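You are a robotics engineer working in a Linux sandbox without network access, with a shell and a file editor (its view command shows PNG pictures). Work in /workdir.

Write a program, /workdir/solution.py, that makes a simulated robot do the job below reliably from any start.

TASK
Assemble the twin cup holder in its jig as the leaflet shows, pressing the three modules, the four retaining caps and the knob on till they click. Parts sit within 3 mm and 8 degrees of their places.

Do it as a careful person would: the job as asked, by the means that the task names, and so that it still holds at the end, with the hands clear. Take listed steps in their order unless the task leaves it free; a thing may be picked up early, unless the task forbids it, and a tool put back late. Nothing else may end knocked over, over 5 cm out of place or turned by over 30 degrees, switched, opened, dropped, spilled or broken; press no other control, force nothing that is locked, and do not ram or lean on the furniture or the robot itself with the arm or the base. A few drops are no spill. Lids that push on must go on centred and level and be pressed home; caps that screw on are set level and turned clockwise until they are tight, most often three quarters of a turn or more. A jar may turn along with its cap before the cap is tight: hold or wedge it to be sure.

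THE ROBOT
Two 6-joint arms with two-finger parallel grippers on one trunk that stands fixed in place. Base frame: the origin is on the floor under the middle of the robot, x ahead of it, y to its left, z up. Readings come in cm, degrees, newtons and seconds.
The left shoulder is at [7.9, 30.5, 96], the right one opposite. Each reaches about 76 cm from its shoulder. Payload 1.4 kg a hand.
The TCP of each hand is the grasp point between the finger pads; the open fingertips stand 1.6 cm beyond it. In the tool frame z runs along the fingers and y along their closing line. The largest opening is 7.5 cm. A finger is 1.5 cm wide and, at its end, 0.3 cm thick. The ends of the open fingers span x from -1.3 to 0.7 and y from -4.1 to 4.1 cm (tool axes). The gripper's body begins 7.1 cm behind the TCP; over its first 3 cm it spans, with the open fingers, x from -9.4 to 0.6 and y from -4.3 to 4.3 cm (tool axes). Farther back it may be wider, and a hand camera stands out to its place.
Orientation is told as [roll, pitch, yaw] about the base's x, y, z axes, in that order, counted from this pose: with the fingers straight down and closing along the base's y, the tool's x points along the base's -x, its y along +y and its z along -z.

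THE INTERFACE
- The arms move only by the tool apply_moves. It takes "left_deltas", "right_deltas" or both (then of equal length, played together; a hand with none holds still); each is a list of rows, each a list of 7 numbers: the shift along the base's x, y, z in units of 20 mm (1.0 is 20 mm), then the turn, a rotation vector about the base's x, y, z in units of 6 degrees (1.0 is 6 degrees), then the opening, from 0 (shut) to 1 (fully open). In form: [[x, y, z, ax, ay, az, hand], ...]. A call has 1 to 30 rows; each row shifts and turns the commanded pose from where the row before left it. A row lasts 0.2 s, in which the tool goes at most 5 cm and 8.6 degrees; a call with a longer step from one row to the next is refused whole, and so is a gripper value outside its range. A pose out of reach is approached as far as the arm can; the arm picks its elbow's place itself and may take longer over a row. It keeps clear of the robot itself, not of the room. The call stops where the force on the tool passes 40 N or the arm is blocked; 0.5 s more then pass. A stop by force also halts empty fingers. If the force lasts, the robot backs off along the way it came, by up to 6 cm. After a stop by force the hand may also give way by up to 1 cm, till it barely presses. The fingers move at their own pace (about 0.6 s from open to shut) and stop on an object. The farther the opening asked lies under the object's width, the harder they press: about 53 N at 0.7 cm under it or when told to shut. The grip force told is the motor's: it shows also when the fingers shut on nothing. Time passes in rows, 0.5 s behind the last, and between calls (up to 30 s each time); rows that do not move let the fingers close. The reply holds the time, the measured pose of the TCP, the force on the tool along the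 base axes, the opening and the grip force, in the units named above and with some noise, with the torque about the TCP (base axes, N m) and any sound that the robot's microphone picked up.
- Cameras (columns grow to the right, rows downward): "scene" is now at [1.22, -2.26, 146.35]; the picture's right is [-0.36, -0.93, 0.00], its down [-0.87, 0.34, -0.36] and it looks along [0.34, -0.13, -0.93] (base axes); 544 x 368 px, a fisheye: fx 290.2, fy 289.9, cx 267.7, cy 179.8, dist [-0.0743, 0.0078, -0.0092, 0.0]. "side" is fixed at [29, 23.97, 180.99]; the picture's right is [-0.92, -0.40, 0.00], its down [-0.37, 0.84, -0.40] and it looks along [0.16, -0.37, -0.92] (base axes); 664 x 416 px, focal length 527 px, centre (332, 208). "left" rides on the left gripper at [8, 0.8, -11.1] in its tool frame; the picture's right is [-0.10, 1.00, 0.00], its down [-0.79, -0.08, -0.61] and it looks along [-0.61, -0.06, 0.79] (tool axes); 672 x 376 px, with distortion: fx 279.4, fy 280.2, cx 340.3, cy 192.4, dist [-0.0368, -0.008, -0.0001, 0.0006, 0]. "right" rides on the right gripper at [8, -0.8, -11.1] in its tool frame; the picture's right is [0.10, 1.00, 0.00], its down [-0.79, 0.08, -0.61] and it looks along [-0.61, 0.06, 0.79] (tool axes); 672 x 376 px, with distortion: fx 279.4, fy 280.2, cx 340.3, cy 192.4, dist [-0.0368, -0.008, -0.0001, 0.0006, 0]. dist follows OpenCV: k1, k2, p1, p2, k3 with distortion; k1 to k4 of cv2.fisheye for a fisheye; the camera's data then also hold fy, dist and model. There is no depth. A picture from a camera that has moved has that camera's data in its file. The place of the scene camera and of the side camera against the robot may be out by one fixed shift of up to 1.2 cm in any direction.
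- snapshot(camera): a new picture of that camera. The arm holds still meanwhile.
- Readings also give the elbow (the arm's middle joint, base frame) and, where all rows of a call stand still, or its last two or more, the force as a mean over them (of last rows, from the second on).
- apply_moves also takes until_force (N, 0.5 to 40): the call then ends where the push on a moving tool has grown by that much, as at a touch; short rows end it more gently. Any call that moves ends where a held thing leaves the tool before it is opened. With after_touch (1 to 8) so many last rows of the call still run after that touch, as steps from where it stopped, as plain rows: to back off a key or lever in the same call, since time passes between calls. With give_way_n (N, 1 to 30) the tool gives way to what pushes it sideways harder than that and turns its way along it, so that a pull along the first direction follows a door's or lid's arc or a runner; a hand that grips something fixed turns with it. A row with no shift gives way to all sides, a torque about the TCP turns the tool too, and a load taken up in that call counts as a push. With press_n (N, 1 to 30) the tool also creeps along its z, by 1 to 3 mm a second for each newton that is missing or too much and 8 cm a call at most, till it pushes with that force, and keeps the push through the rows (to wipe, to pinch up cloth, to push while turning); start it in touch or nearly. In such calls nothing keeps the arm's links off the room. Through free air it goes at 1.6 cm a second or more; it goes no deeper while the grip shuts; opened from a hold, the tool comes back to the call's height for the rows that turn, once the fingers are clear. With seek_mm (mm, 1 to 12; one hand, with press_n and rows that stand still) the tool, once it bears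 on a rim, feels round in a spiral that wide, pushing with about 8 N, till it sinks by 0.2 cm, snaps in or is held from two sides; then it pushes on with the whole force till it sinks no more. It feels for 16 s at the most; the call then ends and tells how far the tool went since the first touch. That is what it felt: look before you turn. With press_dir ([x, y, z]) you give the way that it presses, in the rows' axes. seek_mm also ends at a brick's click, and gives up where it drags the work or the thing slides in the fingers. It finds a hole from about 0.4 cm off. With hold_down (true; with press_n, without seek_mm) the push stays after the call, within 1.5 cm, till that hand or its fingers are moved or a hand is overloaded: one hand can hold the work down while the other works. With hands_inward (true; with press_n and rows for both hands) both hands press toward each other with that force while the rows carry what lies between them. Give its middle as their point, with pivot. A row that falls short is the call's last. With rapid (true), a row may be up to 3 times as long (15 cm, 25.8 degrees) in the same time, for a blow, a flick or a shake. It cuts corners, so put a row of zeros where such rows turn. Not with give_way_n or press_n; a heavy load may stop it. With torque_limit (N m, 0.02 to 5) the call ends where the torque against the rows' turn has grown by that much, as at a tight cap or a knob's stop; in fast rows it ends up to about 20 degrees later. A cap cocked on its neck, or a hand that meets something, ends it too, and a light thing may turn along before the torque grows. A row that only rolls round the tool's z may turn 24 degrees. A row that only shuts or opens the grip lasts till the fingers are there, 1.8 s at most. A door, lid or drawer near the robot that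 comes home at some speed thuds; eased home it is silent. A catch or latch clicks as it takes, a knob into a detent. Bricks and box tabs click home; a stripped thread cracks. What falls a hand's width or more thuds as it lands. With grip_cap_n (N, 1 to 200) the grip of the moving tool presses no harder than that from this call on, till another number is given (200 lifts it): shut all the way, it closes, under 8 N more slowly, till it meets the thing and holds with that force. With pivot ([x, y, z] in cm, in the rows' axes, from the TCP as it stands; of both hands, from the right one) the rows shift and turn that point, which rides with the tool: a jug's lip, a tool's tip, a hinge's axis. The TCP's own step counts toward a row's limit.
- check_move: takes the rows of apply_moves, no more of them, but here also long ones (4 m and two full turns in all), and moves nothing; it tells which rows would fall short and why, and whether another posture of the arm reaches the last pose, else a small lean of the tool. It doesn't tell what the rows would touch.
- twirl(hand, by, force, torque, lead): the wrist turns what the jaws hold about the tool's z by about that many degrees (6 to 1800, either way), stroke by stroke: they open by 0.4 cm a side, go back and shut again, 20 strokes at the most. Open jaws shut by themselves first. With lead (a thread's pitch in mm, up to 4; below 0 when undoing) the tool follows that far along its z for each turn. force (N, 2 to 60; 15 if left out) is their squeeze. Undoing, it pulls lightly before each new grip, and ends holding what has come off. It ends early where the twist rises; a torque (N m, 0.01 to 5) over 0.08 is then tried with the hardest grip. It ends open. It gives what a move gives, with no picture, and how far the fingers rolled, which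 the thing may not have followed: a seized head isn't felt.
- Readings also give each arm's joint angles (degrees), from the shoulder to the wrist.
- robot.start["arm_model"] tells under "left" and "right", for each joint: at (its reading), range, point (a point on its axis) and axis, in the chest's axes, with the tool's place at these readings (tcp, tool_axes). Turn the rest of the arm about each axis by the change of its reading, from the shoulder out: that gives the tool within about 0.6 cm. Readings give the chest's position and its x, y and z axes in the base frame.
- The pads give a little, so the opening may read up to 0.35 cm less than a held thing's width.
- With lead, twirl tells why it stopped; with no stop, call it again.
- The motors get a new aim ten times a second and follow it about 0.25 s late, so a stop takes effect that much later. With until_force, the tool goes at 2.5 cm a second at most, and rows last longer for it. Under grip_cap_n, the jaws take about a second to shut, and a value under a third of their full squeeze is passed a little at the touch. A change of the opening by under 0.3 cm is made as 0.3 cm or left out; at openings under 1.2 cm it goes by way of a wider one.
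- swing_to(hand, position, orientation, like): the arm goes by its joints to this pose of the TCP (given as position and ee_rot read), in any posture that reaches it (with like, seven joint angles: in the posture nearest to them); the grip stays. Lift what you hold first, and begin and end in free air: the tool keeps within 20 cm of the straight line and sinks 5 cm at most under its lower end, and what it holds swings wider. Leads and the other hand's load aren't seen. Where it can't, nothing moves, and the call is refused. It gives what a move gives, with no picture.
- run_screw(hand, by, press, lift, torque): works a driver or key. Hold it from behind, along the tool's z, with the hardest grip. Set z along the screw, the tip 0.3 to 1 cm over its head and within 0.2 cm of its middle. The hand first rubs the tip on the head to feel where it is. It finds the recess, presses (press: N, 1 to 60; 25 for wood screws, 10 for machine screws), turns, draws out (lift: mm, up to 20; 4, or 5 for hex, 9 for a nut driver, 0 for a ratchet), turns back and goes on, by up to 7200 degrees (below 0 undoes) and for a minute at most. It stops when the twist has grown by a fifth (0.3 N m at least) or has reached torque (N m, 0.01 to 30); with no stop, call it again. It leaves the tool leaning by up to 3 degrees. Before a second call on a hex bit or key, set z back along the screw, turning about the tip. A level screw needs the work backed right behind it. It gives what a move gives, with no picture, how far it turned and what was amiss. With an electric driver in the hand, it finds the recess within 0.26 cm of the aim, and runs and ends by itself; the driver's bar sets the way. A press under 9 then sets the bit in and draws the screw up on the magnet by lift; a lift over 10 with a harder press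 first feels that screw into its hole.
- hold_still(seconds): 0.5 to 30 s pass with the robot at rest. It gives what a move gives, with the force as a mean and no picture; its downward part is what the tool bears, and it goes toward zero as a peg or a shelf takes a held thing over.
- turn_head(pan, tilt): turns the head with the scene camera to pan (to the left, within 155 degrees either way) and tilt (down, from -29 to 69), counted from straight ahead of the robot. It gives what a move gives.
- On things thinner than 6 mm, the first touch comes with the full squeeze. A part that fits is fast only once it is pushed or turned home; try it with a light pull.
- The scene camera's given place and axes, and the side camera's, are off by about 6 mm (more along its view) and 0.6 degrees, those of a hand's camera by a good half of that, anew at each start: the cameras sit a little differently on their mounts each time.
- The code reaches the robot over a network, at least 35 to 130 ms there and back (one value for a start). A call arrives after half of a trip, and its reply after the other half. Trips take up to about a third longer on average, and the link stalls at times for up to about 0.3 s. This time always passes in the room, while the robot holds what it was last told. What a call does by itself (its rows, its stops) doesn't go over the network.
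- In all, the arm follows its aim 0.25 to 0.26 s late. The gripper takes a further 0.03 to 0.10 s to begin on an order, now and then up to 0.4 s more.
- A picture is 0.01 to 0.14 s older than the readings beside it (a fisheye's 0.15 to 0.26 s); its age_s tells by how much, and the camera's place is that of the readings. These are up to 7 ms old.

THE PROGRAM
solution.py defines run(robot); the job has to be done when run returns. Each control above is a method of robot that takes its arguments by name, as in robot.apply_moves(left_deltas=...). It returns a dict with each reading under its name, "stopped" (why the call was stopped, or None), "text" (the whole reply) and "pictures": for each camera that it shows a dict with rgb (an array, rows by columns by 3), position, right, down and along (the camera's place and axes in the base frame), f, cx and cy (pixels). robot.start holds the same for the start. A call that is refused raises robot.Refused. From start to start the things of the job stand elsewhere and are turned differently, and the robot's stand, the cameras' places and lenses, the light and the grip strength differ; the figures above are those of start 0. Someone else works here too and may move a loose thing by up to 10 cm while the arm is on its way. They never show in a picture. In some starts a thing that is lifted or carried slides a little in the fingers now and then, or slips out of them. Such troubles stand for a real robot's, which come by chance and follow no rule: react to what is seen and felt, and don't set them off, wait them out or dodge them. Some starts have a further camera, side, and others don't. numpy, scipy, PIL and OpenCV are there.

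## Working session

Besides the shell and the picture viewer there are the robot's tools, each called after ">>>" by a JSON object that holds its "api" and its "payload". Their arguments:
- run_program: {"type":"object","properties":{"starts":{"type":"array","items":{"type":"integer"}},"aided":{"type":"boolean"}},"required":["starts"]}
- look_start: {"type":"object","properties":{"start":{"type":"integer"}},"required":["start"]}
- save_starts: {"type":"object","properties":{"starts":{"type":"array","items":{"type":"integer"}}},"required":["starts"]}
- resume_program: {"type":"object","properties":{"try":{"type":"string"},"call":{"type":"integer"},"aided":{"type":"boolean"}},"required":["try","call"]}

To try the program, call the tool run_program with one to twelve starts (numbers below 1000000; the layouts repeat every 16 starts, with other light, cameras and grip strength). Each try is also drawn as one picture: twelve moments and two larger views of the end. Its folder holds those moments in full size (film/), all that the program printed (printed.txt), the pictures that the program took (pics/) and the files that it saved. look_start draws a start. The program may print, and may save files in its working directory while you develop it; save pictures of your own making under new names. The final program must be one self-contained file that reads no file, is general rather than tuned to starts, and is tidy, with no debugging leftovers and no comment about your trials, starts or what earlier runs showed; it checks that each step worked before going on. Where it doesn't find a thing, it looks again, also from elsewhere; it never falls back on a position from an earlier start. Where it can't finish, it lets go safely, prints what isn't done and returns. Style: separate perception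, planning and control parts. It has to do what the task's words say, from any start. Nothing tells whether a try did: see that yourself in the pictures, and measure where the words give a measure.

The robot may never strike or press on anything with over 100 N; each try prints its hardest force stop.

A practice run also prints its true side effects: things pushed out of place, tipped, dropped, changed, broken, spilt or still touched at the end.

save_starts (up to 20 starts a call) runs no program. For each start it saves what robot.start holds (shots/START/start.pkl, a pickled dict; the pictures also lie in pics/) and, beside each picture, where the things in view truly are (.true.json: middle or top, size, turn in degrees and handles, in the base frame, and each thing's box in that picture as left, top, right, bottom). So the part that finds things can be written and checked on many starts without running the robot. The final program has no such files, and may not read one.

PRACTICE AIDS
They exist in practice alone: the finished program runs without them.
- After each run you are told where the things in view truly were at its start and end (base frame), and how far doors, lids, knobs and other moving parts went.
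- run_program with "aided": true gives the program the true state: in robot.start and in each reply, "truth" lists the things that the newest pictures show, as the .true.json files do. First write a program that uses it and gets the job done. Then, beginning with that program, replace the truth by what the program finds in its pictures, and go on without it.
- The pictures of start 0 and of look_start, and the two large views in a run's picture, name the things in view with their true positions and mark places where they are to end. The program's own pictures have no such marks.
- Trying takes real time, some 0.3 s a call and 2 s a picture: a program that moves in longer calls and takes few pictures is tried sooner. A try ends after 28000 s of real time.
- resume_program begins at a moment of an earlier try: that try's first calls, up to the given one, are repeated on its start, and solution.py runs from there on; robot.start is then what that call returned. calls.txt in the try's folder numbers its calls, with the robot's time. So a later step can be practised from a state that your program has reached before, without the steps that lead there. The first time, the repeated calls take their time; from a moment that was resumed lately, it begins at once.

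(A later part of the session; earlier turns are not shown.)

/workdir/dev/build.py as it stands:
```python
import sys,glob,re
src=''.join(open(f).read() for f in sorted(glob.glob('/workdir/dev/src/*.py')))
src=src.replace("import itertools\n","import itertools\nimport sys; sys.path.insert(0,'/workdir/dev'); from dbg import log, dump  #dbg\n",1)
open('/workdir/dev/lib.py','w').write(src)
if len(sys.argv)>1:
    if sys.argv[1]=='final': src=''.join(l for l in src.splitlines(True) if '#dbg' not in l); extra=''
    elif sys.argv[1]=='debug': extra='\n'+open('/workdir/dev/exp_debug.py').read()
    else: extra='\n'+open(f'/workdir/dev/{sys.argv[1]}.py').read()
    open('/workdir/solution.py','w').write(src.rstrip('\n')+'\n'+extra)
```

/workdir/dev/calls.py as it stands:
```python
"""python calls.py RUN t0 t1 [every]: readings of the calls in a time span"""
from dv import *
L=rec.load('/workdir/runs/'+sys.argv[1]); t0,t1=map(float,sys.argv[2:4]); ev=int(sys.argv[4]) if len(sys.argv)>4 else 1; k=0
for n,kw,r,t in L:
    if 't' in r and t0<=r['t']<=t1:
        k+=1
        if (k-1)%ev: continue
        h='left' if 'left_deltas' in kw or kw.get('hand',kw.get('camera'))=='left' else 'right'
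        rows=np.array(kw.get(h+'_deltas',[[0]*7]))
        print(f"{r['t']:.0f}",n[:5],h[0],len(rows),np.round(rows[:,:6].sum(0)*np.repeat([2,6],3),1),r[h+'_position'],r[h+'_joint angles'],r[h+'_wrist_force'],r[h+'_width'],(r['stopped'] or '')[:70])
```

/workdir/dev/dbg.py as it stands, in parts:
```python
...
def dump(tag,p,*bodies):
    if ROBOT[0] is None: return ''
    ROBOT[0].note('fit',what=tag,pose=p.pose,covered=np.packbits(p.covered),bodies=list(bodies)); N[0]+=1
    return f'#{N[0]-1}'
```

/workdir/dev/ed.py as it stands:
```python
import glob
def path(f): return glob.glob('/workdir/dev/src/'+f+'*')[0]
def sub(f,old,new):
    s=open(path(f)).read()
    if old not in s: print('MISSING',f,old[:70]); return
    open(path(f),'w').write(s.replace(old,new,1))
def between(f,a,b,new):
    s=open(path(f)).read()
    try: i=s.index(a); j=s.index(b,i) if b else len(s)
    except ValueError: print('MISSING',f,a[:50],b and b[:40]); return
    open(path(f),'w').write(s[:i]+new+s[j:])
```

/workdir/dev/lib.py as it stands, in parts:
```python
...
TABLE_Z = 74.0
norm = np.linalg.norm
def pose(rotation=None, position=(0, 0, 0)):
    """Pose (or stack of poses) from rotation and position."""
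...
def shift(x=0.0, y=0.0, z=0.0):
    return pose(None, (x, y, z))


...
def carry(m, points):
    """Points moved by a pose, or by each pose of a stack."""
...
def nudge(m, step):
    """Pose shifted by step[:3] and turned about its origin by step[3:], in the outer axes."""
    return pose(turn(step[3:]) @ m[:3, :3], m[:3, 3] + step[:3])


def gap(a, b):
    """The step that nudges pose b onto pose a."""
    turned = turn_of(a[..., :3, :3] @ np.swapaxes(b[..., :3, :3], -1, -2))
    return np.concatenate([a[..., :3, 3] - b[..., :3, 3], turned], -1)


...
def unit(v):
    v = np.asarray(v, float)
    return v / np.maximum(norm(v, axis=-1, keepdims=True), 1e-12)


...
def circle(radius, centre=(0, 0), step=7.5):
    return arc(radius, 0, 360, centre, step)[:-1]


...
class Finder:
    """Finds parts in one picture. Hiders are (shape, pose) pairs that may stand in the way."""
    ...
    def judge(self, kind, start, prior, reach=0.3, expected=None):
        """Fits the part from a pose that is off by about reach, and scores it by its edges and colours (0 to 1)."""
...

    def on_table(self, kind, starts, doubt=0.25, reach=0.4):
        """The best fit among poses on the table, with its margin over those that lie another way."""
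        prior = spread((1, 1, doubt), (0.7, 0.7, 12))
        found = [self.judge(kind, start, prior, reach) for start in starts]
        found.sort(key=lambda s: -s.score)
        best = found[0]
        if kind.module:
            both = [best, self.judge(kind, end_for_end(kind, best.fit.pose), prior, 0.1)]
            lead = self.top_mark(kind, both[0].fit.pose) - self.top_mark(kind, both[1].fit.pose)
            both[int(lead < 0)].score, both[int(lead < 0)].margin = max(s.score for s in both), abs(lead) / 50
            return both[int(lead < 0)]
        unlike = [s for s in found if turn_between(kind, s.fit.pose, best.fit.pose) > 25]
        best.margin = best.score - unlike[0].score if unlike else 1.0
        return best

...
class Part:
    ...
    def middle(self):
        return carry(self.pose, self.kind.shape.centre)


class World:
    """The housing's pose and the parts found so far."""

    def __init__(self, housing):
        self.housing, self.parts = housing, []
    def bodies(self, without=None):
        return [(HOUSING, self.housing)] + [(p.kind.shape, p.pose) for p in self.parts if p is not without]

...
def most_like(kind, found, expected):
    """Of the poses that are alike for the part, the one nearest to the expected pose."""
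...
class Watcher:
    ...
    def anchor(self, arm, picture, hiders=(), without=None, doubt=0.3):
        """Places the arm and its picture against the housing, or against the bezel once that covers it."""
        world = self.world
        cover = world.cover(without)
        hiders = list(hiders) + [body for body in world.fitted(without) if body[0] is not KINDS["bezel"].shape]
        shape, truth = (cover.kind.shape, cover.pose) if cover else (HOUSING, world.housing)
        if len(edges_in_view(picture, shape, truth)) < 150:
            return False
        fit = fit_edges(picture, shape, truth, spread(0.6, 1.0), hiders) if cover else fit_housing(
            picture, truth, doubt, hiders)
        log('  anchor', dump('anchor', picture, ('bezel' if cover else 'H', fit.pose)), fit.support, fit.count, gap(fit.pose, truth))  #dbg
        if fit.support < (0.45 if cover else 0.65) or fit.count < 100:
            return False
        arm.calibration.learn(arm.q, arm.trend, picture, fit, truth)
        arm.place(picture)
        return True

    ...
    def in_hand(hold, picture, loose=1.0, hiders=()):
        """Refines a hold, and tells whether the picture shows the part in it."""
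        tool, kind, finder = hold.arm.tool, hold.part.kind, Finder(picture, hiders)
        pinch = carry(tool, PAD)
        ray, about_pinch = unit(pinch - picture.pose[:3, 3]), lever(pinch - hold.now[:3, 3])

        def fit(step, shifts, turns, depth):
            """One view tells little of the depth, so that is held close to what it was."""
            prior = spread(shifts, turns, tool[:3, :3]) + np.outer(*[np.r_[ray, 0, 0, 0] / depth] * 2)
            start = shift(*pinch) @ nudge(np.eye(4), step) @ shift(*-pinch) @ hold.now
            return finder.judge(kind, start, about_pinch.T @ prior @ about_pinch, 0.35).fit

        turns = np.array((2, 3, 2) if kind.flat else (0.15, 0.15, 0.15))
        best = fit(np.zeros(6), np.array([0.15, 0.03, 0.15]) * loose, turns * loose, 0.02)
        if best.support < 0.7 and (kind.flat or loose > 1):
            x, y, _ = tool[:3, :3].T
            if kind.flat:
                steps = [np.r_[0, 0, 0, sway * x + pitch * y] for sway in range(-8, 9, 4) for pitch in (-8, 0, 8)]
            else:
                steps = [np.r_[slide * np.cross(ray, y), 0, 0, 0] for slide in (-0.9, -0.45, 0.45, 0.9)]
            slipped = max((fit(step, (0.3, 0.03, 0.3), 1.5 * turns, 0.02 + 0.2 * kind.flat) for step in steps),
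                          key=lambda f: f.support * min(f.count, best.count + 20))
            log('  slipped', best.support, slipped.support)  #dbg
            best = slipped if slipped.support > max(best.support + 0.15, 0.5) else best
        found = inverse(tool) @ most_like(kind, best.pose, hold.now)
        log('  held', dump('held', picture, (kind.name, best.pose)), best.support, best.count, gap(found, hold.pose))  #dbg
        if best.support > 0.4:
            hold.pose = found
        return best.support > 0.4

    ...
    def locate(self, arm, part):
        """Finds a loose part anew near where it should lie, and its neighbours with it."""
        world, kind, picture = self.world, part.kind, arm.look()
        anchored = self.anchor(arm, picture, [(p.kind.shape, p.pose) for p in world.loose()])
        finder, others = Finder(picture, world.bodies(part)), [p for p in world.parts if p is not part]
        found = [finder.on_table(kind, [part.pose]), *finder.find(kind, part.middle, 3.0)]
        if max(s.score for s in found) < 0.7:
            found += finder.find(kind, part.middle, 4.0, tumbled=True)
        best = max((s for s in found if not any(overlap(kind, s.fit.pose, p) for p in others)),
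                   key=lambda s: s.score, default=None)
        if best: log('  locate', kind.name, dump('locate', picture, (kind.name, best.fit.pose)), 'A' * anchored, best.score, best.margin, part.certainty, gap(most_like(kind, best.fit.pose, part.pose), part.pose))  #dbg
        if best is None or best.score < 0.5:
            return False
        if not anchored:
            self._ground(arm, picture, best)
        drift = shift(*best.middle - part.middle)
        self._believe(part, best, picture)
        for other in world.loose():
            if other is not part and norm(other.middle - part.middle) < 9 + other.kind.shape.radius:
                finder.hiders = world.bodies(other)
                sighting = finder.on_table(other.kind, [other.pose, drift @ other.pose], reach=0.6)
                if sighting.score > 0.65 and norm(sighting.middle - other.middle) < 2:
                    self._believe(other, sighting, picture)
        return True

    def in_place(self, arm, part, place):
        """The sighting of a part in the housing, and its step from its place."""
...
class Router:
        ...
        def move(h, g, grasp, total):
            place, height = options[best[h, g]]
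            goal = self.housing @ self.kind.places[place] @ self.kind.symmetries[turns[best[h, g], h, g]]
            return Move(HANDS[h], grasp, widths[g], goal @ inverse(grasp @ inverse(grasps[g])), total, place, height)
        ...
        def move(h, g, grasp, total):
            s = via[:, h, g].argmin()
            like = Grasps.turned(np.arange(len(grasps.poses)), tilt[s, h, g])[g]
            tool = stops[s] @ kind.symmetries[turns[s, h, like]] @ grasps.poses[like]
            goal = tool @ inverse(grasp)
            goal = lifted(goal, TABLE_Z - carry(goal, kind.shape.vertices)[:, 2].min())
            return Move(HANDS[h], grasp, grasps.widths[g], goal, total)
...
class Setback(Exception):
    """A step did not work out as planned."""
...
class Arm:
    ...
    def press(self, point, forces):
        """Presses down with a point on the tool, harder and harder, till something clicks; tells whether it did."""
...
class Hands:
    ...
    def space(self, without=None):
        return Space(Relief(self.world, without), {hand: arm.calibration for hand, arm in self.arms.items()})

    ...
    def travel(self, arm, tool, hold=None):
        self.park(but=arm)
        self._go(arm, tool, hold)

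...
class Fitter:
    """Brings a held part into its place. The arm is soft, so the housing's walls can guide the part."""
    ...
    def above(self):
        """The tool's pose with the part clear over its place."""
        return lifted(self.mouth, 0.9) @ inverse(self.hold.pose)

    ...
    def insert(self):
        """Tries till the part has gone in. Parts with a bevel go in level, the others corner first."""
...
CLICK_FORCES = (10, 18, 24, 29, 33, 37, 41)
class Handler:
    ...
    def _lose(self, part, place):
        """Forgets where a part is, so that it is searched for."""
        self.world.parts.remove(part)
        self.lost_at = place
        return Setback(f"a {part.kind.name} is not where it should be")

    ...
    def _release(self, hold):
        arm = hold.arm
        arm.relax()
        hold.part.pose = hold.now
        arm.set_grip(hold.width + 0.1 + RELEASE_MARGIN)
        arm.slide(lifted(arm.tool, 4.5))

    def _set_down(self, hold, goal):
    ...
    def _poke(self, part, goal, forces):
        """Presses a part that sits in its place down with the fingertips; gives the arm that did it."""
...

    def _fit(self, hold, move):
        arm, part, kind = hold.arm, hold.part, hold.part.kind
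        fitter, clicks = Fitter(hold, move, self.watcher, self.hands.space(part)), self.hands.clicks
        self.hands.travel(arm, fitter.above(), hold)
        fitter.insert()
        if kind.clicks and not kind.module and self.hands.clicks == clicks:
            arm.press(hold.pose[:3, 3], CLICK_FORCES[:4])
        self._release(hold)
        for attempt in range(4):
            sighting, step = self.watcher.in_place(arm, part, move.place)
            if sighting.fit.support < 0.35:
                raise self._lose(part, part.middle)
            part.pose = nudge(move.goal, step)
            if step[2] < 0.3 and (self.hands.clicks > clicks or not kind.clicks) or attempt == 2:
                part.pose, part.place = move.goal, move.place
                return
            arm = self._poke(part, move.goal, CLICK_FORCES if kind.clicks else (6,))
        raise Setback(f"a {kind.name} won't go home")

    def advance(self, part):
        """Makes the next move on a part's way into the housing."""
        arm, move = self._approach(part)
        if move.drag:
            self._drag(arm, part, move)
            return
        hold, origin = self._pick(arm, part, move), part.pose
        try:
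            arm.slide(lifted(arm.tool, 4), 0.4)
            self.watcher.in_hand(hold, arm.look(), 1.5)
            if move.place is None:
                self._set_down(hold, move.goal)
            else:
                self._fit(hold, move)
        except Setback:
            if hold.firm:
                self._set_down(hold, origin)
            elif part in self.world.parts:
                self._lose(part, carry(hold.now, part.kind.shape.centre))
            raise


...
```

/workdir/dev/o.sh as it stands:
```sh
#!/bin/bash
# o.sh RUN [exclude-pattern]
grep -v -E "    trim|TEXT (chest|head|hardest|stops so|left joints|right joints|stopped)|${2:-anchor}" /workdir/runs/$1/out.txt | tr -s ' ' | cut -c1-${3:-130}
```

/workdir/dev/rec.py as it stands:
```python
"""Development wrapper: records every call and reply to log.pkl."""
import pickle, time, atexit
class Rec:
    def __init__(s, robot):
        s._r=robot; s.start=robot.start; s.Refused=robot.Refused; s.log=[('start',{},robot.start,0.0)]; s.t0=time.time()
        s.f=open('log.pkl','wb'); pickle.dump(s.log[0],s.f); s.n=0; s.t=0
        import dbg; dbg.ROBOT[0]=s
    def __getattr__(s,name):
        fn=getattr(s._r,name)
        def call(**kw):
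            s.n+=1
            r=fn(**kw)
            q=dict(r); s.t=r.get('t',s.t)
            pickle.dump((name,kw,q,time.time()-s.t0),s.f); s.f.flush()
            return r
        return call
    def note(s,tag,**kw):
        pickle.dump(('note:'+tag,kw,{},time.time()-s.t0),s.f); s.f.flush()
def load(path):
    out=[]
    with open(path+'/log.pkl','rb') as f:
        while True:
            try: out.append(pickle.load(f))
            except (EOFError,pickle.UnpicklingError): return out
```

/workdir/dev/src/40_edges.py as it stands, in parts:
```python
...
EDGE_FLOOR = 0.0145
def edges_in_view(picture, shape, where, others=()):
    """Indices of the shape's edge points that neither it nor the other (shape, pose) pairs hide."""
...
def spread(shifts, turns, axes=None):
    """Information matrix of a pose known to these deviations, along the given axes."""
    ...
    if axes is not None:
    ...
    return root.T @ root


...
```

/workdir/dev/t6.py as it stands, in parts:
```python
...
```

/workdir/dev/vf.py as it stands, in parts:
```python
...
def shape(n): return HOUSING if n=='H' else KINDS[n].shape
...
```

View /tmp/a.png

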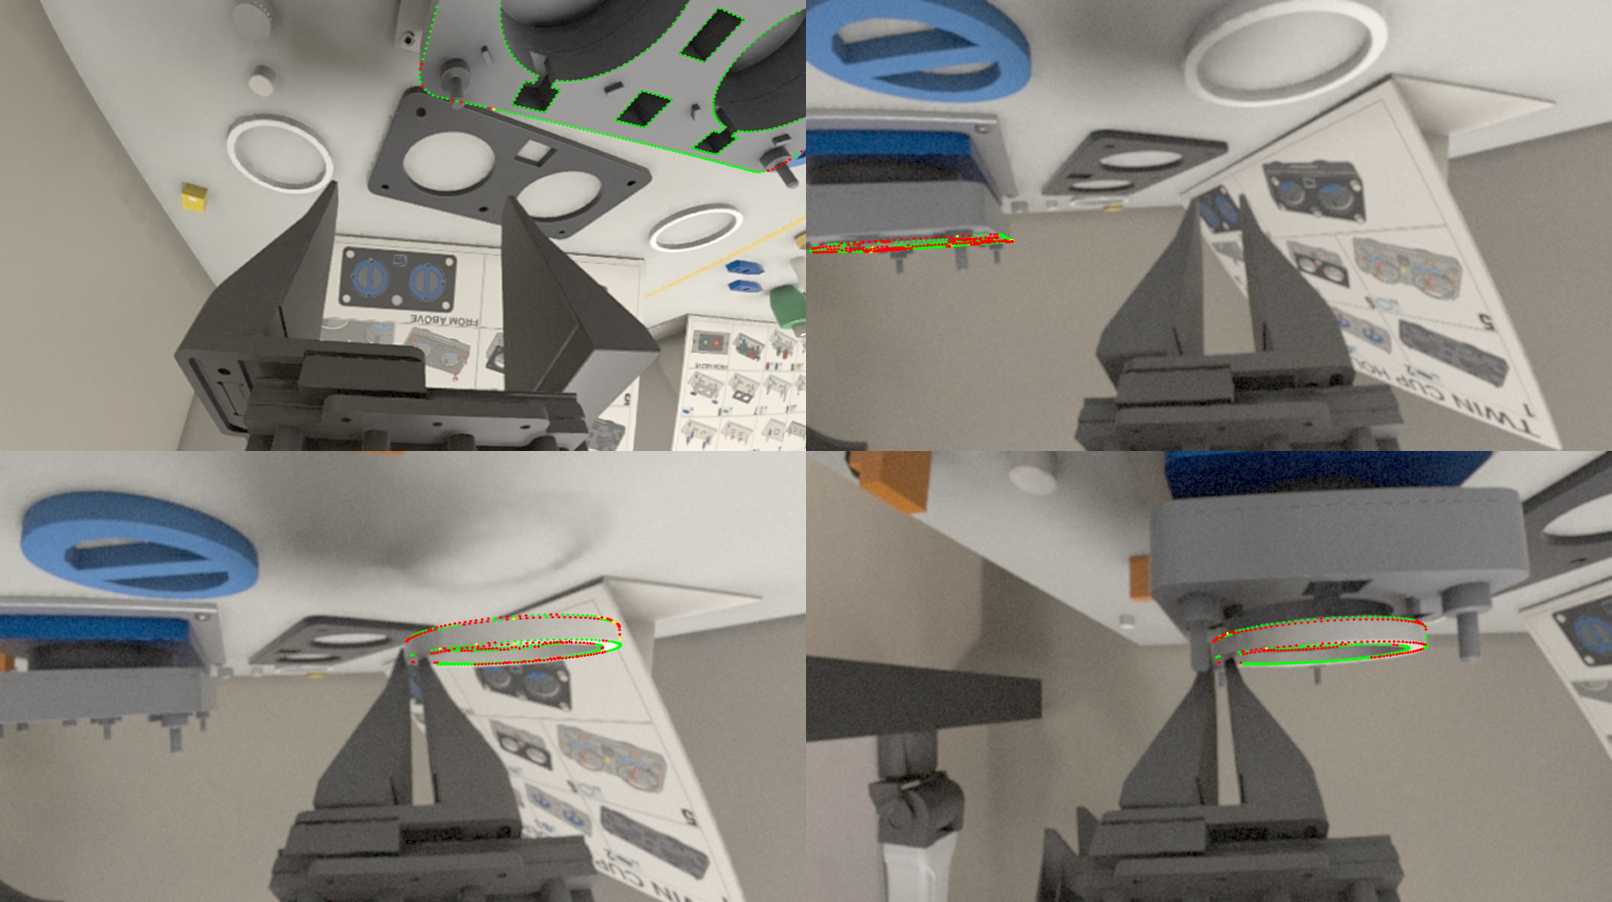

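```bash
cd /workdir/dev; python - <<'E'
from ed import *
sub('57','if best.support > 0.4:','if best.support > 0.35:')
sub('57','return best.support > 0.4','return best.support > 0.35')
sub('57','''        if len(edges_in_view(picture, shape, truth)) < 150:''','''        if len(edges_in_view(picture, shape, truth)) < 150 or unit(picture.pose[:3, 3] - truth[:3, 3])[2] < 0.15:''')
sub('55','''        return carry(self.pose, self.kind.shape.centre)
''','''        return carry(self.pose, self.kind.shape.centre)

    @property
    def aloft(self):
        """Whether it lies on or in the housing rather than on the table."""
        return carry(self.pose, self.kind.shape.vertices)[:, 2].min() > TABLE_Z + 0.6
''')
sub('57','''        finder, others = Finder(picture, world.bodies(part)), [p for p in world.parts if p is not part]
''','''        finder, others = Finder(picture, world.bodies(part)), [p for p in world.parts if p is not part]
        if part.aloft:
            sighting = finder.nearby(kind, part.pose)
            log('  locate aloft', kind.name, dump('locate', picture, (kind.name, sighting.fit.pose)), sighting.fit.support, gap(sighting.fit.pose, part.pose))  #dbg
            part.pose = most_like(kind, sighting.fit.pose, part.pose)
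            return sighting.fit.support > 0.5
''')
sub('57','if other is not part and norm(','if other is not part and not other.aloft and norm(')
sub('47','''    def on_table(self, kind, starts''','''    def nearby(self, kind, where):
        """The best fit of a part that lies about so, on no known surface."""
        starts = [where] + [shift(*offset) @ where for offset in circle(0.6, step=60)]
        prior = spread((0.6, 0.6, 0.2), 5)
        return max((self.judge(kind, start, prior, 0.35) for start in starts), key=lambda s: s.fit.support)

    def on_table(self, kind, starts''')
between('85','    def _fit(self','    def advance','''    def _fit(self, hold, move):
        """Puts a held part into its place and sees that it is home. Else it stays loose where it is."""
        arm, part, kind = hold.arm, hold.part, hold.part.kind
        fitter, clicks = Fitter(hold, move, self.watcher, self.hands.space(part)), self.hands.clicks
        self.hands.travel(arm, fitter.above(), hold)
        fitter.insert()
        if kind.stud and self.hands.clicks == clicks:
            arm.press(hold.pose[:3, 3], CLICK_FORCES[:4])
        self._release(hold)
        for pokes in range(4):
            sighting, step = self.watcher.in_place(arm, part, move.place)
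            there = sighting.fit.support > 0.35 and norm(step[:2]) < 0.4
            if self.hands.clicks > clicks if kind.clicks else there and step[2] < 0.3 and norm(step[3:]) < 6:
                part.pose, part.place = move.goal, move.place
                return
            part.pose = nudge(move.goal, step) if there else part.pose
            if not there or pokes == 3 or kind.name in ("ring", "bezel"):
                break
            arm = self._poke(part, move.goal, CLICK_FORCES if kind.clicks else (6,))
        raise Setback(f"a {kind.name} won't go home")

''')
sub('85','''            if hold.firm:
                self._set_down(hold, origin)
            elif part in self.world.parts:
                self._lose(part, carry(hold.now, part.kind.shape.centre))
            raise''','''            if hold.firm:
                self._set_down(hold, origin)
            elif not arm.grip:
                self._lose(part, carry(hold.now, part.kind.shape.centre))
            raise''')
E
python build.py debug; echo '{"all":null}' > cfg.json
```

```text
(no output)
```

>>> {"api": "run_program", "payload": {"starts": [0,2,4,6,9,10], "aided": true}}

```text
start 0: the program ran to its end; ended at 1396 s after 893 calls; force stops 0; side effects: none; picture: runs/019_start0/film.png
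truly, at the start (base frame, cm): blue well mat middle [41.3, 3.1, 74.4], turned 157.0 degrees; white light ring middle [59.1, 2.6, 74.4], turned 18.0 degrees; blue well mat middle [44.0, 15.5, 74.4], turned 63.0 degrees; white light ring middle [65.6, -39.3, 74.4], turned 86.0 degrees; orange grip finger middle [38.9, -21.6, 75.4], turned 28.0 degrees; orange grip finger middle [69.2, 7.1, 75.4], turned 62.0 degrees; orange grip finger middle [51.4, 11.9, 75.4], turned -92.0 degrees; orange grip finger middle [70.3, -1.2, 75.4], turned 152.0 degrees; orange grip finger middle [50.3, 7.5, 75.4], turned -14.0 degrees; orange grip finger middle [62.9, 13.5, 75.4], turned 179.0 degrees; black trim bezel middle [67.0, -17.5, 74.4], turned -90.0 degrees; black charger module middle [55.8, -44.2, 75.0], turned 15.0 degrees; yellow lamp module middle [47.7, -41.3, 74.7], turned -141.0 degrees; green dimmer module middle [38.2, -29.1, 74.9], turned -49.0 degrees; silver dimmer knob middle [35.8, -34.9, 74.7], turned -1.0 degrees; white retaining cap middle [35.6, -39.1, 74.6], turned 57.0 degrees
truly, at the end (base frame, cm): blue well mat middle [50.4, -11.9, 75.3], turned 91.0 degrees; white light ring middle [50.5, -11.9, 80.4], turned 49.0 degrees; blue well mat middle [50.3, -23.3, 75.3], turned -89.0 degrees; white light ring middle [50.4, -23.2, 80.4], turned 165.0 degrees; orange grip finger middle [50.4, -27.5, 79.3], turned -90.0 degrees; orange grip finger middle [54.7, -23.3, 79.3], turned 0.0 degrees; orange grip finger middle [50.5, -7.6, 79.3], turned 90.0 degrees; orange grip finger middle [46.2, -23.2, 79.3], turned 180.0 degrees; orange grip finger middle [46.2, -11.9, 79.3], turned 180.0 degrees; orange grip finger middle [54.7, -11.9, 79.3], turned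 0.0 degrees; black trim bezel middle [50.4, -17.6, 81.2], turned -90.0 degrees; black charger module middle [46.4, -17.5, 79.9], turned -90.0 degrees; yellow lamp module middle [50.4, -17.5, 79.3], turned 90.0 degrees; green dimmer module middle [54.5, -17.5, 80.2], turned -90.0 degrees; silver dimmer knob middle [54.5, -17.5, 82.5], turned -31.0 degrees; white retaining cap middle [46.0, -27.5, 82.3], turned 4.0 degrees

start 2: the program ran to its end; ended at 1549 s after 992 calls; force stops 0; side effects: ch housing tipped; ch housing was pushed out of place; picture: runs/019_start2/film.png
truly, at the start (base frame, cm): blue well mat middle [54.7, 15.4, 74.4], turned 34.0 degrees; white light ring middle [55.9, 28.0, 74.4], turned 153.0 degrees; blue well mat middle [35.1, 17.3, 74.4], turned -4.0 degrees; white light ring middle [68.0, -25.7, 74.4], turned -137.0 degrees; orange grip finger middle [40.5, -3.7, 75.4], turned 103.0 degrees; orange grip finger middle [46.5, 7.7, 75.4], turned -63.0 degrees; orange grip finger middle [40.0, 10.3, 75.4], turned 68.0 degrees; orange grip finger middle [70.6, 25.8, 75.4], turned 95.0 degrees; orange grip finger middle [44.9, 12.1, 75.4], turned 101.0 degrees; orange grip finger middle [47.0, 20.0, 75.4], turned 103.0 degrees; black trim bezel middle [69.9, -5.5, 74.4], turned -92.0 degrees; black charger module middle [41.6, -37.4, 75.0], turned 168.0 degrees; yellow lamp module middle [59.0, -38.1, 74.7], turned -146.0 degrees; green dimmer module middle [56.0, -30.3, 74.9], turned -59.0 degrees; silver dimmer knob middle [47.7, -37.0, 74.7], turned -10.0 degrees; white retaining cap middle [39.8, -9.2, 74.6], turned 55.0 degrees
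truly, at the end (base frame, cm): blue well mat middle [35.5, -0.2, 75.3], turned 114.0 degrees; white light ring middle [33.3, -1.6, 74.4], turned 5.0 degrees; blue well mat middle [34.9, -11.7, 75.4], turned 107.0 degrees; white light ring middle [32.0, -12.7, 74.4], turned -64.0 degrees; orange grip finger middle [32.0, -20.8, 74.9], turned 34.0 degrees; orange grip finger middle [39.7, -1.4, 75.7], turned -2.0 degrees; orange grip finger middle [18.5, -3.2, 5.5], turned -59.0 degrees; orange grip finger middle [15.3, -6.1, 5.5], turned -98.0 degrees; orange grip finger middle [39.2, -12.8, 75.7], turned -2.0 degrees; orange grip finger middle [30.2, -13.6, 74.3], turned -60.0 degrees; black trim bezel middle [50.3, -7.3, 76.2], turned -91.0 degrees; black charger module middle [39.0, -7.1, 75.8], turned -92.0 degrees; yellow lamp module middle [37.6, -7.0, 79.6], turned 88.0 degrees; green dimmer module middle [35.0, -6.9, 82.7], turned -2.0 degrees; silver dimmer knob middle [47.7, -37.0, 74.7], turned -10.0 degrees; white retaining cap middle [37.9, -9.1, 74.6], turned 58.0 degrees
   ~~~~~~~~~~~~~~~~~^^^^^^^^^^^^^^^^^^^^^^^^^^^^
  File "solution.py", line 2304, in search
    raise Setback(f"a {kind.name} is nowhere to be seen")
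<run_path>.Setback: a bezel is nowhere to be seen

start 4: the program ran to its end; ended at 914 s after 578 calls; force stops 0; side effects: none; picture: runs/019_start4/film.png
truly, at the start (base frame, cm): blue well mat middle [40.1, 29.2, 74.4], turned -177.0 degrees; white light ring middle [71.4, 8.9, 74.4], turned -94.0 degrees; blue well mat middle [38.0, 7.5, 74.4], turned 142.0 degrees; white light ring middle [67.1, -31.0, 74.4], turned 5.0 degrees; orange grip finger middle [49.8, 23.2, 75.4], turned -38.0 degrees; orange grip finger middle [68.7, 19.1, 75.4], turned -178.0 degrees; orange grip finger middle [74.2, 17.4, 75.4], turned 16.0 degrees; orange grip finger middle [55.0, 35.8, 75.4], turned 118.0 degrees; orange grip finger middle [54.8, 22.4, 75.4], turned -66.0 degrees; orange grip finger middle [59.2, 12.6, 75.4], turned -116.0 degrees; black trim bezel middle [66.4, -11.0, 74.4], turned 75.0 degrees; black charger module middle [35.5, -3.0, 75.0], turned 148.0 degrees; yellow lamp module middle [47.7, -27.6, 74.7], turned 93.0 degrees; green dimmer module middle [59.0, -33.2, 74.9], turned 94.0 degrees; silver dimmer knob middle [49.4, -36.4, 74.7], turned -2.0 degrees; white retaining cap middle [40.1, -13.1, 74.6], turned 90.0 degrees
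truly, at the end (base frame, cm): blue well mat middle [50.4, -1.8, 75.3], turned 90.0 degrees; white light ring middle [71.4, 8.9, 74.4], turned -94.0 degrees; blue well mat middle [50.4, -13.3, 75.3], turned 91.0 degrees; white light ring middle [67.1, -31.0, 74.4], turned 5.0 degrees; orange grip finger middle [50.4, -17.5, 79.3], turned -90.0 degrees; orange grip finger middle [50.5, 2.4, 79.3], turned 90.0 degrees; orange grip finger middle [54.7, -13.3, 79.3], turned 0.0 degrees; orange grip finger middle [54.7, -1.9, 79.3], turned 0.0 degrees; orange grip finger middle [46.2, -13.3, 79.3], turned 180.0 degrees; orange grip finger middle [46.2, -1.8, 79.3], turned 180.0 degrees; black trim bezel middle [66.4, -11.0, 74.4], turned 75.0 degrees; black charger module middle [38.9, 7.9, 76.0], turned -47.0 degrees; yellow lamp module middle [50.5, -7.6, 79.3], turned 90.0 degrees; green dimmer module middle [54.4, -7.6, 80.2], turned -90.0 degrees; silver dimmer knob middle [49.4, -36.4, 74.7], turned -2.0 degrees; white retaining cap middle [39.9, -23.7, 74.6], turned 141.0 degrees
 ~~~~~~~~~~~~~~~~~^^^^^^^^^^^^^^^^^^^^^^^^^^^^
  File "solution.py", line 2304, in search
    raise Setback(f"a {kind.name} is nowhere to be seen")
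<run_path>.Setback: a charger is nowhere to be seen

start 6: the program ran to its end; ended at 1616 s after 966 calls; force stops 0; side effects: cf nut0 was pushed out of place; ch bezel is still touched; picture: runs/019_start6/film.png
truly, at the start (base frame, cm): blue well mat middle [39.7, 9.4, 74.4], turned 21.0 degrees; white light ring middle [63.9, 6.7, 74.4], turned -122.0 degrees; blue well mat middle [54.1, 21.6, 74.4], turned -161.0 degrees; white light ring middle [67.9, -38.9, 74.4], turned -164.0 degrees; orange grip finger middle [44.5, 24.5, 75.4], turned -53.0 degrees; orange grip finger middle [79.3, 16.4, 75.4], turned -174.0 degrees; orange grip finger middle [56.7, 29.3, 75.4], turned 147.0 degrees; orange grip finger middle [47.8, 7.2, 75.4], turned -16.0 degrees; orange grip finger middle [54.6, 13.8, 75.4], turned -83.0 degrees; orange grip finger middle [72.5, 16.5, 75.4], turned 11.0 degrees; black trim bezel middle [66.1, -14.0, 74.4], turned -96.0 degrees; black charger module middle [39.6, -10.3, 75.0], turned 28.0 degrees; yellow lamp module middle [41.6, -31.4, 74.7], turned 120.0 degrees; green dimmer module middle [51.4, -37.1, 74.9], turned -135.0 degrees; silver dimmer knob middle [37.8, -26.5, 74.7], turned 71.0 degrees; white retaining cap middle [49.5, -26.8, 74.6], turned -178.0 degrees
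truly, at the end (base frame, cm): blue well mat middle [50.4, -18.3, 75.3], turned -89.0 degrees; white light ring middle [50.6, -18.2, 80.4], turned 132.0 degrees; blue well mat middle [50.4, -6.8, 75.3], turned 92.0 degrees; white light ring middle [50.6, -6.8, 80.4], turned -158.0 degrees; orange grip finger middle [54.8, -18.2, 79.3], turned 0.0 degrees; orange grip finger middle [54.8, -6.8, 79.3], turned 0.0 degrees; orange grip finger middle [50.5, -2.6, 79.3], turned 90.0 degrees; orange grip finger middle [46.3, -18.3, 79.3], turned 179.0 degrees; orange grip finger middle [50.6, -22.5, 79.3], turned -90.0 degrees; orange grip finger middle [46.2, -6.9, 79.3], turned -180.0 degrees; black trim bezel middle [55.3, -36.2, 84.3], turned -98.0 degrees; black charger module middle [46.5, -12.6, 79.9], turned 90.0 degrees; yellow lamp module middle [50.5, -12.5, 79.3], turned 90.0 degrees; green dimmer module middle [54.5, -12.5, 80.3], turned -180.0 degrees; silver dimmer knob middle [37.8, -26.5, 74.7], turned 71.0 degrees; white retaining cap middle [49.5, -26.8, 74.6], turned -178.0 degrees
   ~~~~~~~~~~~~~~~~~^^^^^^^^^^^^^^^^^^^^^^^^^^^^
  File "solution.py", line 2304, in search
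    raise Setback(f"a {kind.name} is nowhere to be seen")
<run_path>.Setback: a bezel is nowhere to be seen

start 9: the program ran to its end; ended at 1235 s after 747 calls; force stops 0; side effects: none; picture: runs/019_start9/film.png
truly, at the start (base frame, cm): blue well mat middle [41.7, 28.4, 74.4], turned -108.0 degrees; white light ring middle [63.3, 11.9, 74.4], turned -108.0 degrees; blue well mat middle [51.3, 5.7, 74.4], turned -81.0 degrees; white light ring middle [68.7, -41.0, 74.4], turned -107.0 degrees; orange grip finger middle [43.7, 15.0, 75.4], turned -116.0 degrees; orange grip finger middle [72.2, 14.7, 75.4], turned -94.0 degrees; orange grip finger middle [35.6, -3.9, 75.4], turned 40.0 degrees; orange grip finger middle [41.6, 8.5, 75.4], turned 21.0 degrees; orange grip finger middle [49.9, 18.9, 75.4], turned -27.0 degrees; orange grip finger middle [69.1, 21.0, 75.4], turned -127.0 degrees; black trim bezel middle [67.1, -10.7, 74.4], turned -89.0 degrees; black charger module middle [37.6, -23.0, 75.0], turned 110.0 degrees; yellow lamp module middle [55.0, -34.1, 74.7], turned -10.0 degrees; green dimmer module middle [38.7, -17.0, 74.9], turned -122.0 degrees; silver dimmer knob middle [38.8, -11.7, 74.7], turned -23.0 degrees; white retaining cap middle [73.4, -27.5, 74.6], turned 120.0 degrees
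truly, at the end (base frame, cm): blue well mat middle [50.3, -18.3, 75.3], turned 92.0 degrees; white light ring middle [50.5, -7.0, 80.4], turned -123.0 degrees; blue well mat middle [50.4, -6.9, 75.3], turned -90.0 degrees; white light ring middle [50.5, -18.3, 80.4], turned -159.0 degrees; orange grip finger middle [46.2, -6.9, 79.3], turned 180.0 degrees; orange grip finger middle [46.2, -18.2, 79.3], turned -179.0 degrees; orange grip finger middle [50.4, -22.5, 79.3], turned -90.0 degrees; orange grip finger middle [54.7, -18.3, 79.3], turned 0.0 degrees; orange grip finger middle [50.5, -2.6, 79.3], turned 90.0 degrees; orange grip finger middle [54.7, -6.9, 79.3], turned 0.0 degrees; black trim bezel middle [50.5, -12.6, 81.2], turned -90.0 degrees; black charger module middle [46.5, -12.6, 79.9], turned 90.0 degrees; yellow lamp module middle [50.5, -12.6, 79.3], turned 90.0 degrees; green dimmer module middle [54.5, -12.6, 80.2], turned 180.0 degrees; silver dimmer knob middle [38.8, -11.7, 74.7], turned -23.0 degrees; white retaining cap middle [47.2, -28.5, 74.6], turned -166.0 degrees
e = self._approach(part)
                ~~~~~~~~~~~~~~^^^^^^
  File "solution.py", line 2495, in _approach
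    raise self._lose(part, part.middle)
<run_path>.Setback: a cap is not where it should be

start 10: the program ran to its end; ended at 1428 s after 901 calls; force stops 1, the hardest at 40 N; side effects: none; picture: runs/019_start10/film.png
truly, at the start (base frame, cm): blue well mat middle [47.5, 2.4, 74.4], turned 110.0 degrees; white light ring middle [68.3, -4.7, 74.4], turned -99.0 degrees; blue well mat middle [57.3, -2.5, 74.4], turned -90.0 degrees; white light ring middle [71.4, -43.2, 74.4], turned -94.0 degrees; orange grip finger middle [39.7, 4.2, 75.4], turned -148.0 degrees; orange grip finger middle [42.1, -6.3, 75.4], turned 132.0 degrees; orange grip finger middle [65.4, 9.3, 75.4], turned -82.0 degrees; orange grip finger middle [36.3, -1.3, 75.4], turned 26.0 degrees; orange grip finger middle [50.5, 12.4, 75.4], turned 178.0 degrees; orange grip finger middle [35.2, 11.0, 75.4], turned -127.0 degrees; black trim bezel middle [68.7, -22.8, 74.4], turned -91.0 degrees; black charger module middle [46.7, -44.4, 75.0], turned 113.0 degrees; yellow lamp module middle [62.2, -40.2, 74.7], turned -171.0 degrees; green dimmer module middle [41.7, -50.8, 74.9], turned -10.0 degrees; silver dimmer knob middle [38.0, -41.1, 74.7], turned 168.0 degrees; white retaining cap middle [60.7, -55.3, 74.6], turned 118.0 degrees
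truly, at the end (base frame, cm): blue well mat middle [50.4, -28.2, 75.3], turned 91.0 degrees; white light ring middle [50.4, -16.9, 80.4], turned 67.0 degrees; blue well mat middle [50.4, -16.9, 75.3], turned -89.0 degrees; white light ring middle [50.4, -28.1, 80.4], turned -91.0 degrees; orange grip finger middle [46.2, -16.8, 79.3], turned -180.0 degrees; orange grip finger middle [50.4, -32.5, 79.3], turned -90.0 degrees; orange grip finger middle [46.2, -28.2, 79.3], turned 180.0 degrees; orange grip finger middle [50.5, -12.6, 79.3], turned 89.0 degrees; orange grip finger middle [54.7, -28.2, 79.3], turned 0.0 degrees; orange grip finger middle [54.7, -16.8, 79.3], turned -1.0 degrees; black trim bezel middle [50.4, -22.6, 81.2], turned -90.0 degrees; black charger module middle [46.4, -22.5, 79.9], turned -90.0 degrees; yellow lamp module middle [50.4, -22.5, 79.3], turned -90.0 degrees; green dimmer module middle [54.5, -22.5, 80.2], turned 0.0 degrees; silver dimmer knob middle [54.5, -22.5, 82.5], turned 104.0 degrees; white retaining cap middle [54.8, -32.5, 82.3], turned -91.0 degrees
```

```bash
cd /workdir/dev; cat > sm.py <<'E'
"""python sm.py RUN: one-line-per-start summary"""
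import sys,glob,re
for d in sorted(glob.glob(f'/workdir/runs/{sys.argv[1]}_*')):
    out=[]; att=0; plans=0
    for l in open(d+'/out.txt'):
        w=l.split()
        if len(w)<2: continue
        if w[1]=='plan': plans+=1
        if w[1]=='ATTEMPT': att+=1
        if w[1]=='DONE': out.append(f'{w[2][:2]}{plans}/{att}'); att=plans=0
        if w[1]=='SETBACK': out.append(f'<{w[0]} '+re.sub(r'.*\(.(.*).\)',r'\1',l.strip())[:44]+'>')
        if w[1]=='HALT': out.append(f'<{w[0]} HALT {" ".join(w[2:5])}>')
        if w[1] in('CRASH','END','REFUSED'): out.append(w[1]+w[0])
    print(d.split('/')[-1],*out)
E
python sm.py 019
```

```text
019_start0 <97 a mat is not where it should be> ma2/1 ma2/1 gr1/1 gr2/1 gr3/1 gr2/1 gr2/1 gr2/1 di2/1 la3/1 <881 a charger is not where it should be> ch6/1 ri1/1 ri1/1 be1/1 ca1/1 ca1/1 ca1/1 ca1/1 kn1/3 END1396
019_start10 ma1/1 ma1/1 gr1/1 gr1/1 gr1/1 gr2/1 gr2/2 gr2/2 <558 HALT stopped in row> <559 ight hand): the held thing left the tool; th> di5/1 <789 HALT stopped in row> la3/1 ch3/2 ri3/1 ri1/1 <1049 a bezel is not where it should be> <1061 a bezel is not where it should be> <1072 a bezel is not where it should be> <1083 a bezel is not where it should be> be5/2 ca1/1 ca1/1 ca1/1 ca2/2 kn1/1 END1428
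019_start2 ma1/3 ma3/1 gr1/1 gr1/1 gr1/1 gr2/1 gr2/1 gr2/1 di3/3 la3/1 ch3/1 <1142 a ring won't go into its place> ri3/8 ri1/3 <1293 HALT out of reach> <1294 out of reach> <1431 a bezel won't go home> <1438 a bezel is not where it should be> CRASH1549
019_start4 ma1/1 ma1/1 gr1/1 gr2/1 gr2/1 gr1/2 gr2/1 gr2/1 di2/1 la3/1 <770 a charger is not where it should be> <818 the grip missed a charger> <819 a charger is not where it should be> CRASH914
019_start6 ma1/1 ma2/1 gr2/1 gr2/1 gr2/1 gr2/2 gr5/1 gr1/1 di3/1 la2/1 ch3/1 ri2/1 ri2/2 <1128 the grip missed a bezel> <1309 a bezel won't go into its place> <1311 a bezel is not where it should be> <1498 HALT stopped in row> <1498 ight hand): the held thing left the tool; th> CRASH1616
019_start9 ma1/1 <164 a mat is not where it should be> ma4/2 gr1/1 gr1/1 gr1/1 gr1/1 gr2/1 <530 a grip finger is not where it should be> gr3/1 di2/1 la2/2 ch3/1 ri1/1 ri1/1 be1/1 ca1/1 ca1/1 <1131 a cap is not where it should be> <1140 a cap is not where it should be> <1151 a cap is not where it should be> <1161 a cap is not where it should be> <1172 a cap is not where it should be> <1182 a cap is not where it should be> <1193 a cap is not where it should be> <1204 a cap is not where it should be> <1214 a cap is not where it should be> <1224 a cap is not where it should be> <1235 a cap is not where it should be> CRASH1235
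```

View /workdir/runs/019_start0/film.png

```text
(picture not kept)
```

```bash
cd /workdir/dev; python - <<'E'
import rec,collections
for st in (0,6):
    L=rec.load(f'/workdir/runs/019_start{st}'); T=collections.Counter(); N=collections.Counter(); S=collections.Counter(); last=0; ts=0
    for n,kw,r,t in L:
        T[n]+=t-last; N[n]+=1; last=t
        if 't' in r: S[n]+=r['t']-ts; ts=r['t']
    print({k:(N[k],round(T[k]),round(S[k])) for k in T})
E
grep STATE /workdir/runs/019_start0/out.txt | tail -1; du -sh /workdir/runs; df -h /workdir | tail -1; ./o.sh 019_start2 | awk '$1>=1150' | grep -v "cand" | head -120
```

```text
{'start': (1, 0, 0), 'swing_to': (2, 1, 2), 'note:H': (1, 2, 0), 'apply_moves': (688, 2179, 1394), 'snapshot': (203, 332, 0), 'note:fit': (308, 25, 0)}
{'start': (1, 0, 0), 'swing_to': (3, 5, 2), 'note:H': (1, 4, 0), 'apply_moves': (753, 3118, 1614), 'snapshot': (210, 347, 0), 'note:fit': (299, 57, 0)}
1391 STATE 892 cpu 77.84
3.0G	/workdir/runs
/dev/vda        252G  4.7G   77G   6% /
1152 at [-.21 .22 .12 -.09 .07 .34]
1152 grip .46 .60
1154 held #230 .74 396 [.06 .05 -.11 .99 .43 -.99]
1163 set [.14 -.22 -.08 -.15 -.24 -.47]
1167 plan ring right lean 15 15 cost .14 place 1 .00 pad [-2.02 3.51 .59]
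1170 locate ring #231 .72 1.00 .30 [-.09 -.09 -.10 -.74 .27 .00]
1176 at [-.24 -.05 .16 -.10 -.37 .12]
1177 grip .46 .60
1179 held #232 .86 324 [-.12 .05 .10 .77 -.78 -.20]
1185 held #234 .95 320 [.01 -.00 -.05 .23 .01 -.06]
1186 hover [.17 -.03 .21]
1189 touch [.10 -.12 -.11]
1192 stir [.32 -.18 -.14]
1196 stir [.32 -.25 -.17]
1197 held #236 .97 324 [-.03 -.01 -.13 1.70 -.43 -.43]
1197 seen [.34 -.02 .05]
1197 ATTEMPT ring 0 False False
1199 held #238 .95 321 [-.00 .00 .01 -.16 -.01 .04]
1203 hover [.08 -.05 .39]
1205 touch [-.09 -.01 -.42]
1206 held #240 .94 320 [-.00 -.01 .02 -.15 -.00 .04]
1206 seen [-.05 -.08 -.37]
1206 ATTEMPT ring 1 True True
1210 placed #242 .85 .88 373 [.03 -.08 -.01 .34 -.06 .00]
1210 DONE ring
1210 STATE 765 cpu 68.23
1210 plan ring left lean 20 20 cost .91 place 0 .00 pad [-4.05 .00 .63]
1217 locate ring #243 .87 1.00 .30 [-.03 .16 -.08 .08 -.04 .00]
1222 at [.06 -.17 .15 -.15 .10 -.20]
1223 grip .43 .60
1225 held #244 .89 339 [.19 -.03 .01 -.33 -.03 .12]
1230 held #246 .93 338 [.02 -.01 -.03 .15 .16 -.06]
1237 hover [.08 -.14 .39]
1240 touch [-.06 -.07 -.04]
1244 stir [.00 -.14 -.01]
1248 stir [.00 -.20 -.03]
1249 held #248 .90 335 [-.03 .01 -.05 -.82 -.12 .30]
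1249 seen [-.08 -.32 .13]
1249 ATTEMPT ring 0 False False
1251 held #250 .92 335 [-.01 .00 .00 -.02 -.07 .01]
1255 hover [.05 -.06 .22]
1258 touch [-.04 -.09 .02]
1262 stir [.05 -.20 .01]
1266 stir [.07 -.23 -.03]
1266 held #252 .90 334 [-.01 .01 -.05 -.64 -.27 .24]
1266 seen [.22 -.12 .14]
1266 ATTEMPT ring 1 False False
1268 held #254 .94 335 [-.01 -.00 .00 .12 -.08 -.04]
1273 hover [.03 -.04 .22]
1275 touch [-.04 .14 -.32]
1275 held #256 .92 333 [.00 .01 .04 .32 -.00 -.11]
1275 seen [.03 .15 -.33]
1275 ATTEMPT ring 2 True True
1279 placed #258 .87 .90 396 [-.05 .13 .01 .06 -.21 .00]
1279 DONE ring
1279 STATE 815 cpu 69.43
1279 plan bezel left lean 50 50 cost 23.20 place None .00 pad [-10.56 .00 .75]
1285 locate bezel #259 .54 .04 .03 [.12 .64 -.21 .22 .29 .71]
1291 at [.10 -.21 -.08 -.13 -.47 -.15]
1292 grip 1.94 2.37
1293 TEXT left hand out of reach, approached as far as the arm can row 1 (row 1: the arm is stretched; short by .0 cm and 4.0 degr
1293 HALT out of reach [.00 2.24 .50 .86 -.10 .05]
1294 SETBACK Halted('out of reach')
1294 plan bezel left lean 50 50 cost 22.70 place None .00 pad [-10.56 .00 .75]
1296 locate bezel #260 .62 .03 .03 [-.87 .14 -.29 -.04 .01 -6.81]
1302 at [.07 -.02 .05 .19 -.10 -.05]
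1303 grip 1.97 2.37
1305 slipped .23 .36
1305 held #261 .23 694 [.08 -.10 -.06 .18 .62 .57]
1312 TEXT heard thud, thud
1315 set [-.30 -.17 .33 -.40 1.51 .59]
1319 plan bezel left lean 30 30 cost 4.97 place 0 .00 pad [.00 .00 .69]
1321 locate bezel #263 .74 .07 .03 [-1.16 1.43 -.17 .12 .14 -9.66]
1321 plan bezel left lean 30 30 cost 4.96 place 0 .00 pad [.00 .00 .69]
1323 locate bezel #264 .72 1.00 .03 [-.00 .05 -.15 .14 .13 -.05]
1328 at [.22 .04 .03 -.00 -.55 -.30]
1329 grip 3.78 3.74
1331 slipped .61 .61
1331 held #265 .61 743 [.01 .00 .01 .10 -.12 .50]
1336 slipped .52 .52
1336 held #267 .52 745 [.01 .00 .02 -.03 .57 -.44]
1349 hover [-.17 -.26 .19]
1350 touch [-.48 -.62 -1.41]
1352 sunk [-.93 -.98 -3.79]
1352 slipped .29 .29
1352 held #269 .29 491 [.00 .00 -.00 .03 .66 -.15]
1352 seen [-.99 -1.03 -3.96]
1352 ATTEMPT bezel 0 True False
1357 slipped .58 .57
1357 held #271 .58 747 [.01 .00 .01 .12 .51 .06]
1368 hover [-.05 -.13 -.06]
1369 touch [-.31 -.53 -1.07]
1371 sunk [-.65 -.94 -2.97]
1372 slipped .39 .38
1372 held #273 .39 721 [.00 .01 -.01 .08 .19 .12]
1372 seen [-.68 -.97 -3.09]
1372 ATTEMPT bezel 1 True False
1376 slipped .58 .59
1376 held #275 .58 749 [.04 -.00 -.00 -.23 -.47 -.39]
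1388 hover [-.00 -.12 .21]
1389 touch [-.55 -.76 -1.44]
1390 sunk [-.97 -1.09 -3.80]
1391 slipped .28 .30
1391 held #277 .28 495 [-.02 .00 -.02 .13 .49 .12]
1391 seen [-1.00 -1.15 -3.97]
1391 ATTEMPT bezel 2 True False
1396 slipped .57 .58
1396 held #279 .57 747 [-.02 -.00 .01 .14 .19 .27]
1408 hover [-.44 -.53 -1.53]
1410 touch [-.62 -.72 -1.80]
1410 slipped .57 .57
1410 held #281 .57 742 [-.01 .00 .01 -.02 -.00 -.06]
1410 seen [-.63 -.71 -1.89]
1410 ATTEMPT bezel 3 True False
1414 slipped .59 .58
1414 held #283 .59 748 [.01 -.01 -.00 .02 -.08 .06]
1423 hover [-.06 -.09 -.31]
1424 touch [-.19 -.24 -1.70]
1425 slipped .57 .57
1425 held #285 .57 728 [.00 .00 .00 .00 -.01 -.02]
```

```bash
cd /workdir/dev; python t6.py 019_start2 259,260,261,263 1.1 | cut -c1-5; python calls.py 019_start2 1300 1316 | cut -c1-200
```

```text
[(259
1301 apply l 7 [-0.3 -0.7 -1.8 -0.4  0.2  1.4] [69.34, 5.18, 77.01] [21.2, 74.6, 0.0, 48.0, 3.8, 90.0, 3.0] [-7.8, 3.7, 3.1] 3.54 
1302 apply l 3 [-1.2  0.5 -1.9  1.2  3.1 -0.8] [69.39, 5.29, 76.78] [21.1, 75.0, 0.0, 47.6, 4.0, 89.9, 3.0] [2.5, -0.8, 1.9] 3.54 
1303 apply l 1 [0. 0. 0. 0. 0. 0.] [69.77, 5.19, 77.17] [21.1, 75.0, 0.0, 47.6, 2.8, 90.0, 2.8] [-1.3, 0.2, 3.2] 1.97 
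1305 apply l 6 [ 1.9 -0.6  9.5 -2.  -5.6  0. ] [68.81, 5.61, 78.54] [21.1, 72.0, 0.0, 48.4, 8.0, 90.1, 2.7] [-1.0, 0.4, -3.9] 1.97 
1312 apply l 29 [ -8.   22.3  -6.5 -14.6   1.2 -30.2] [62.19, 27.35, 77.91] [-6.6, 58.0, 0.0, 74.5, 15.8, 46.1, -49.6] [-0.3, 0.3, 0.4] 1.94 
1314 apply l 6 [ 0.9  0.2 -1.1 -0.6 -0.7  1.1] [62.53, 27.24, 76.91] [-6.8, 60.3, 0.0, 72.9, 14.6, 45.1, -48.0] [-6.9, -1.1, 3.6] 1.94 
1315 apply l 4 [-1.4 -0.2 -1.5  0.7  3.6  0.3] [62.52, 27.16, 76.83] [-6.7, 60.4, 0.0, 72.9, 14.7, 45.2, -48.0] [-4.4, -1.1, 3.3] 1.94 
1316 apply l 1 [ 0.8 -0.1  2.2 -0.1 -2.2 -0.1] [62.57, 27.04, 76.99] [-6.6, 60.2, 0.0, 72.8, 14.7, 45.2, -48.0] [-0.3, -0.2, 0.3] 1.94 
```

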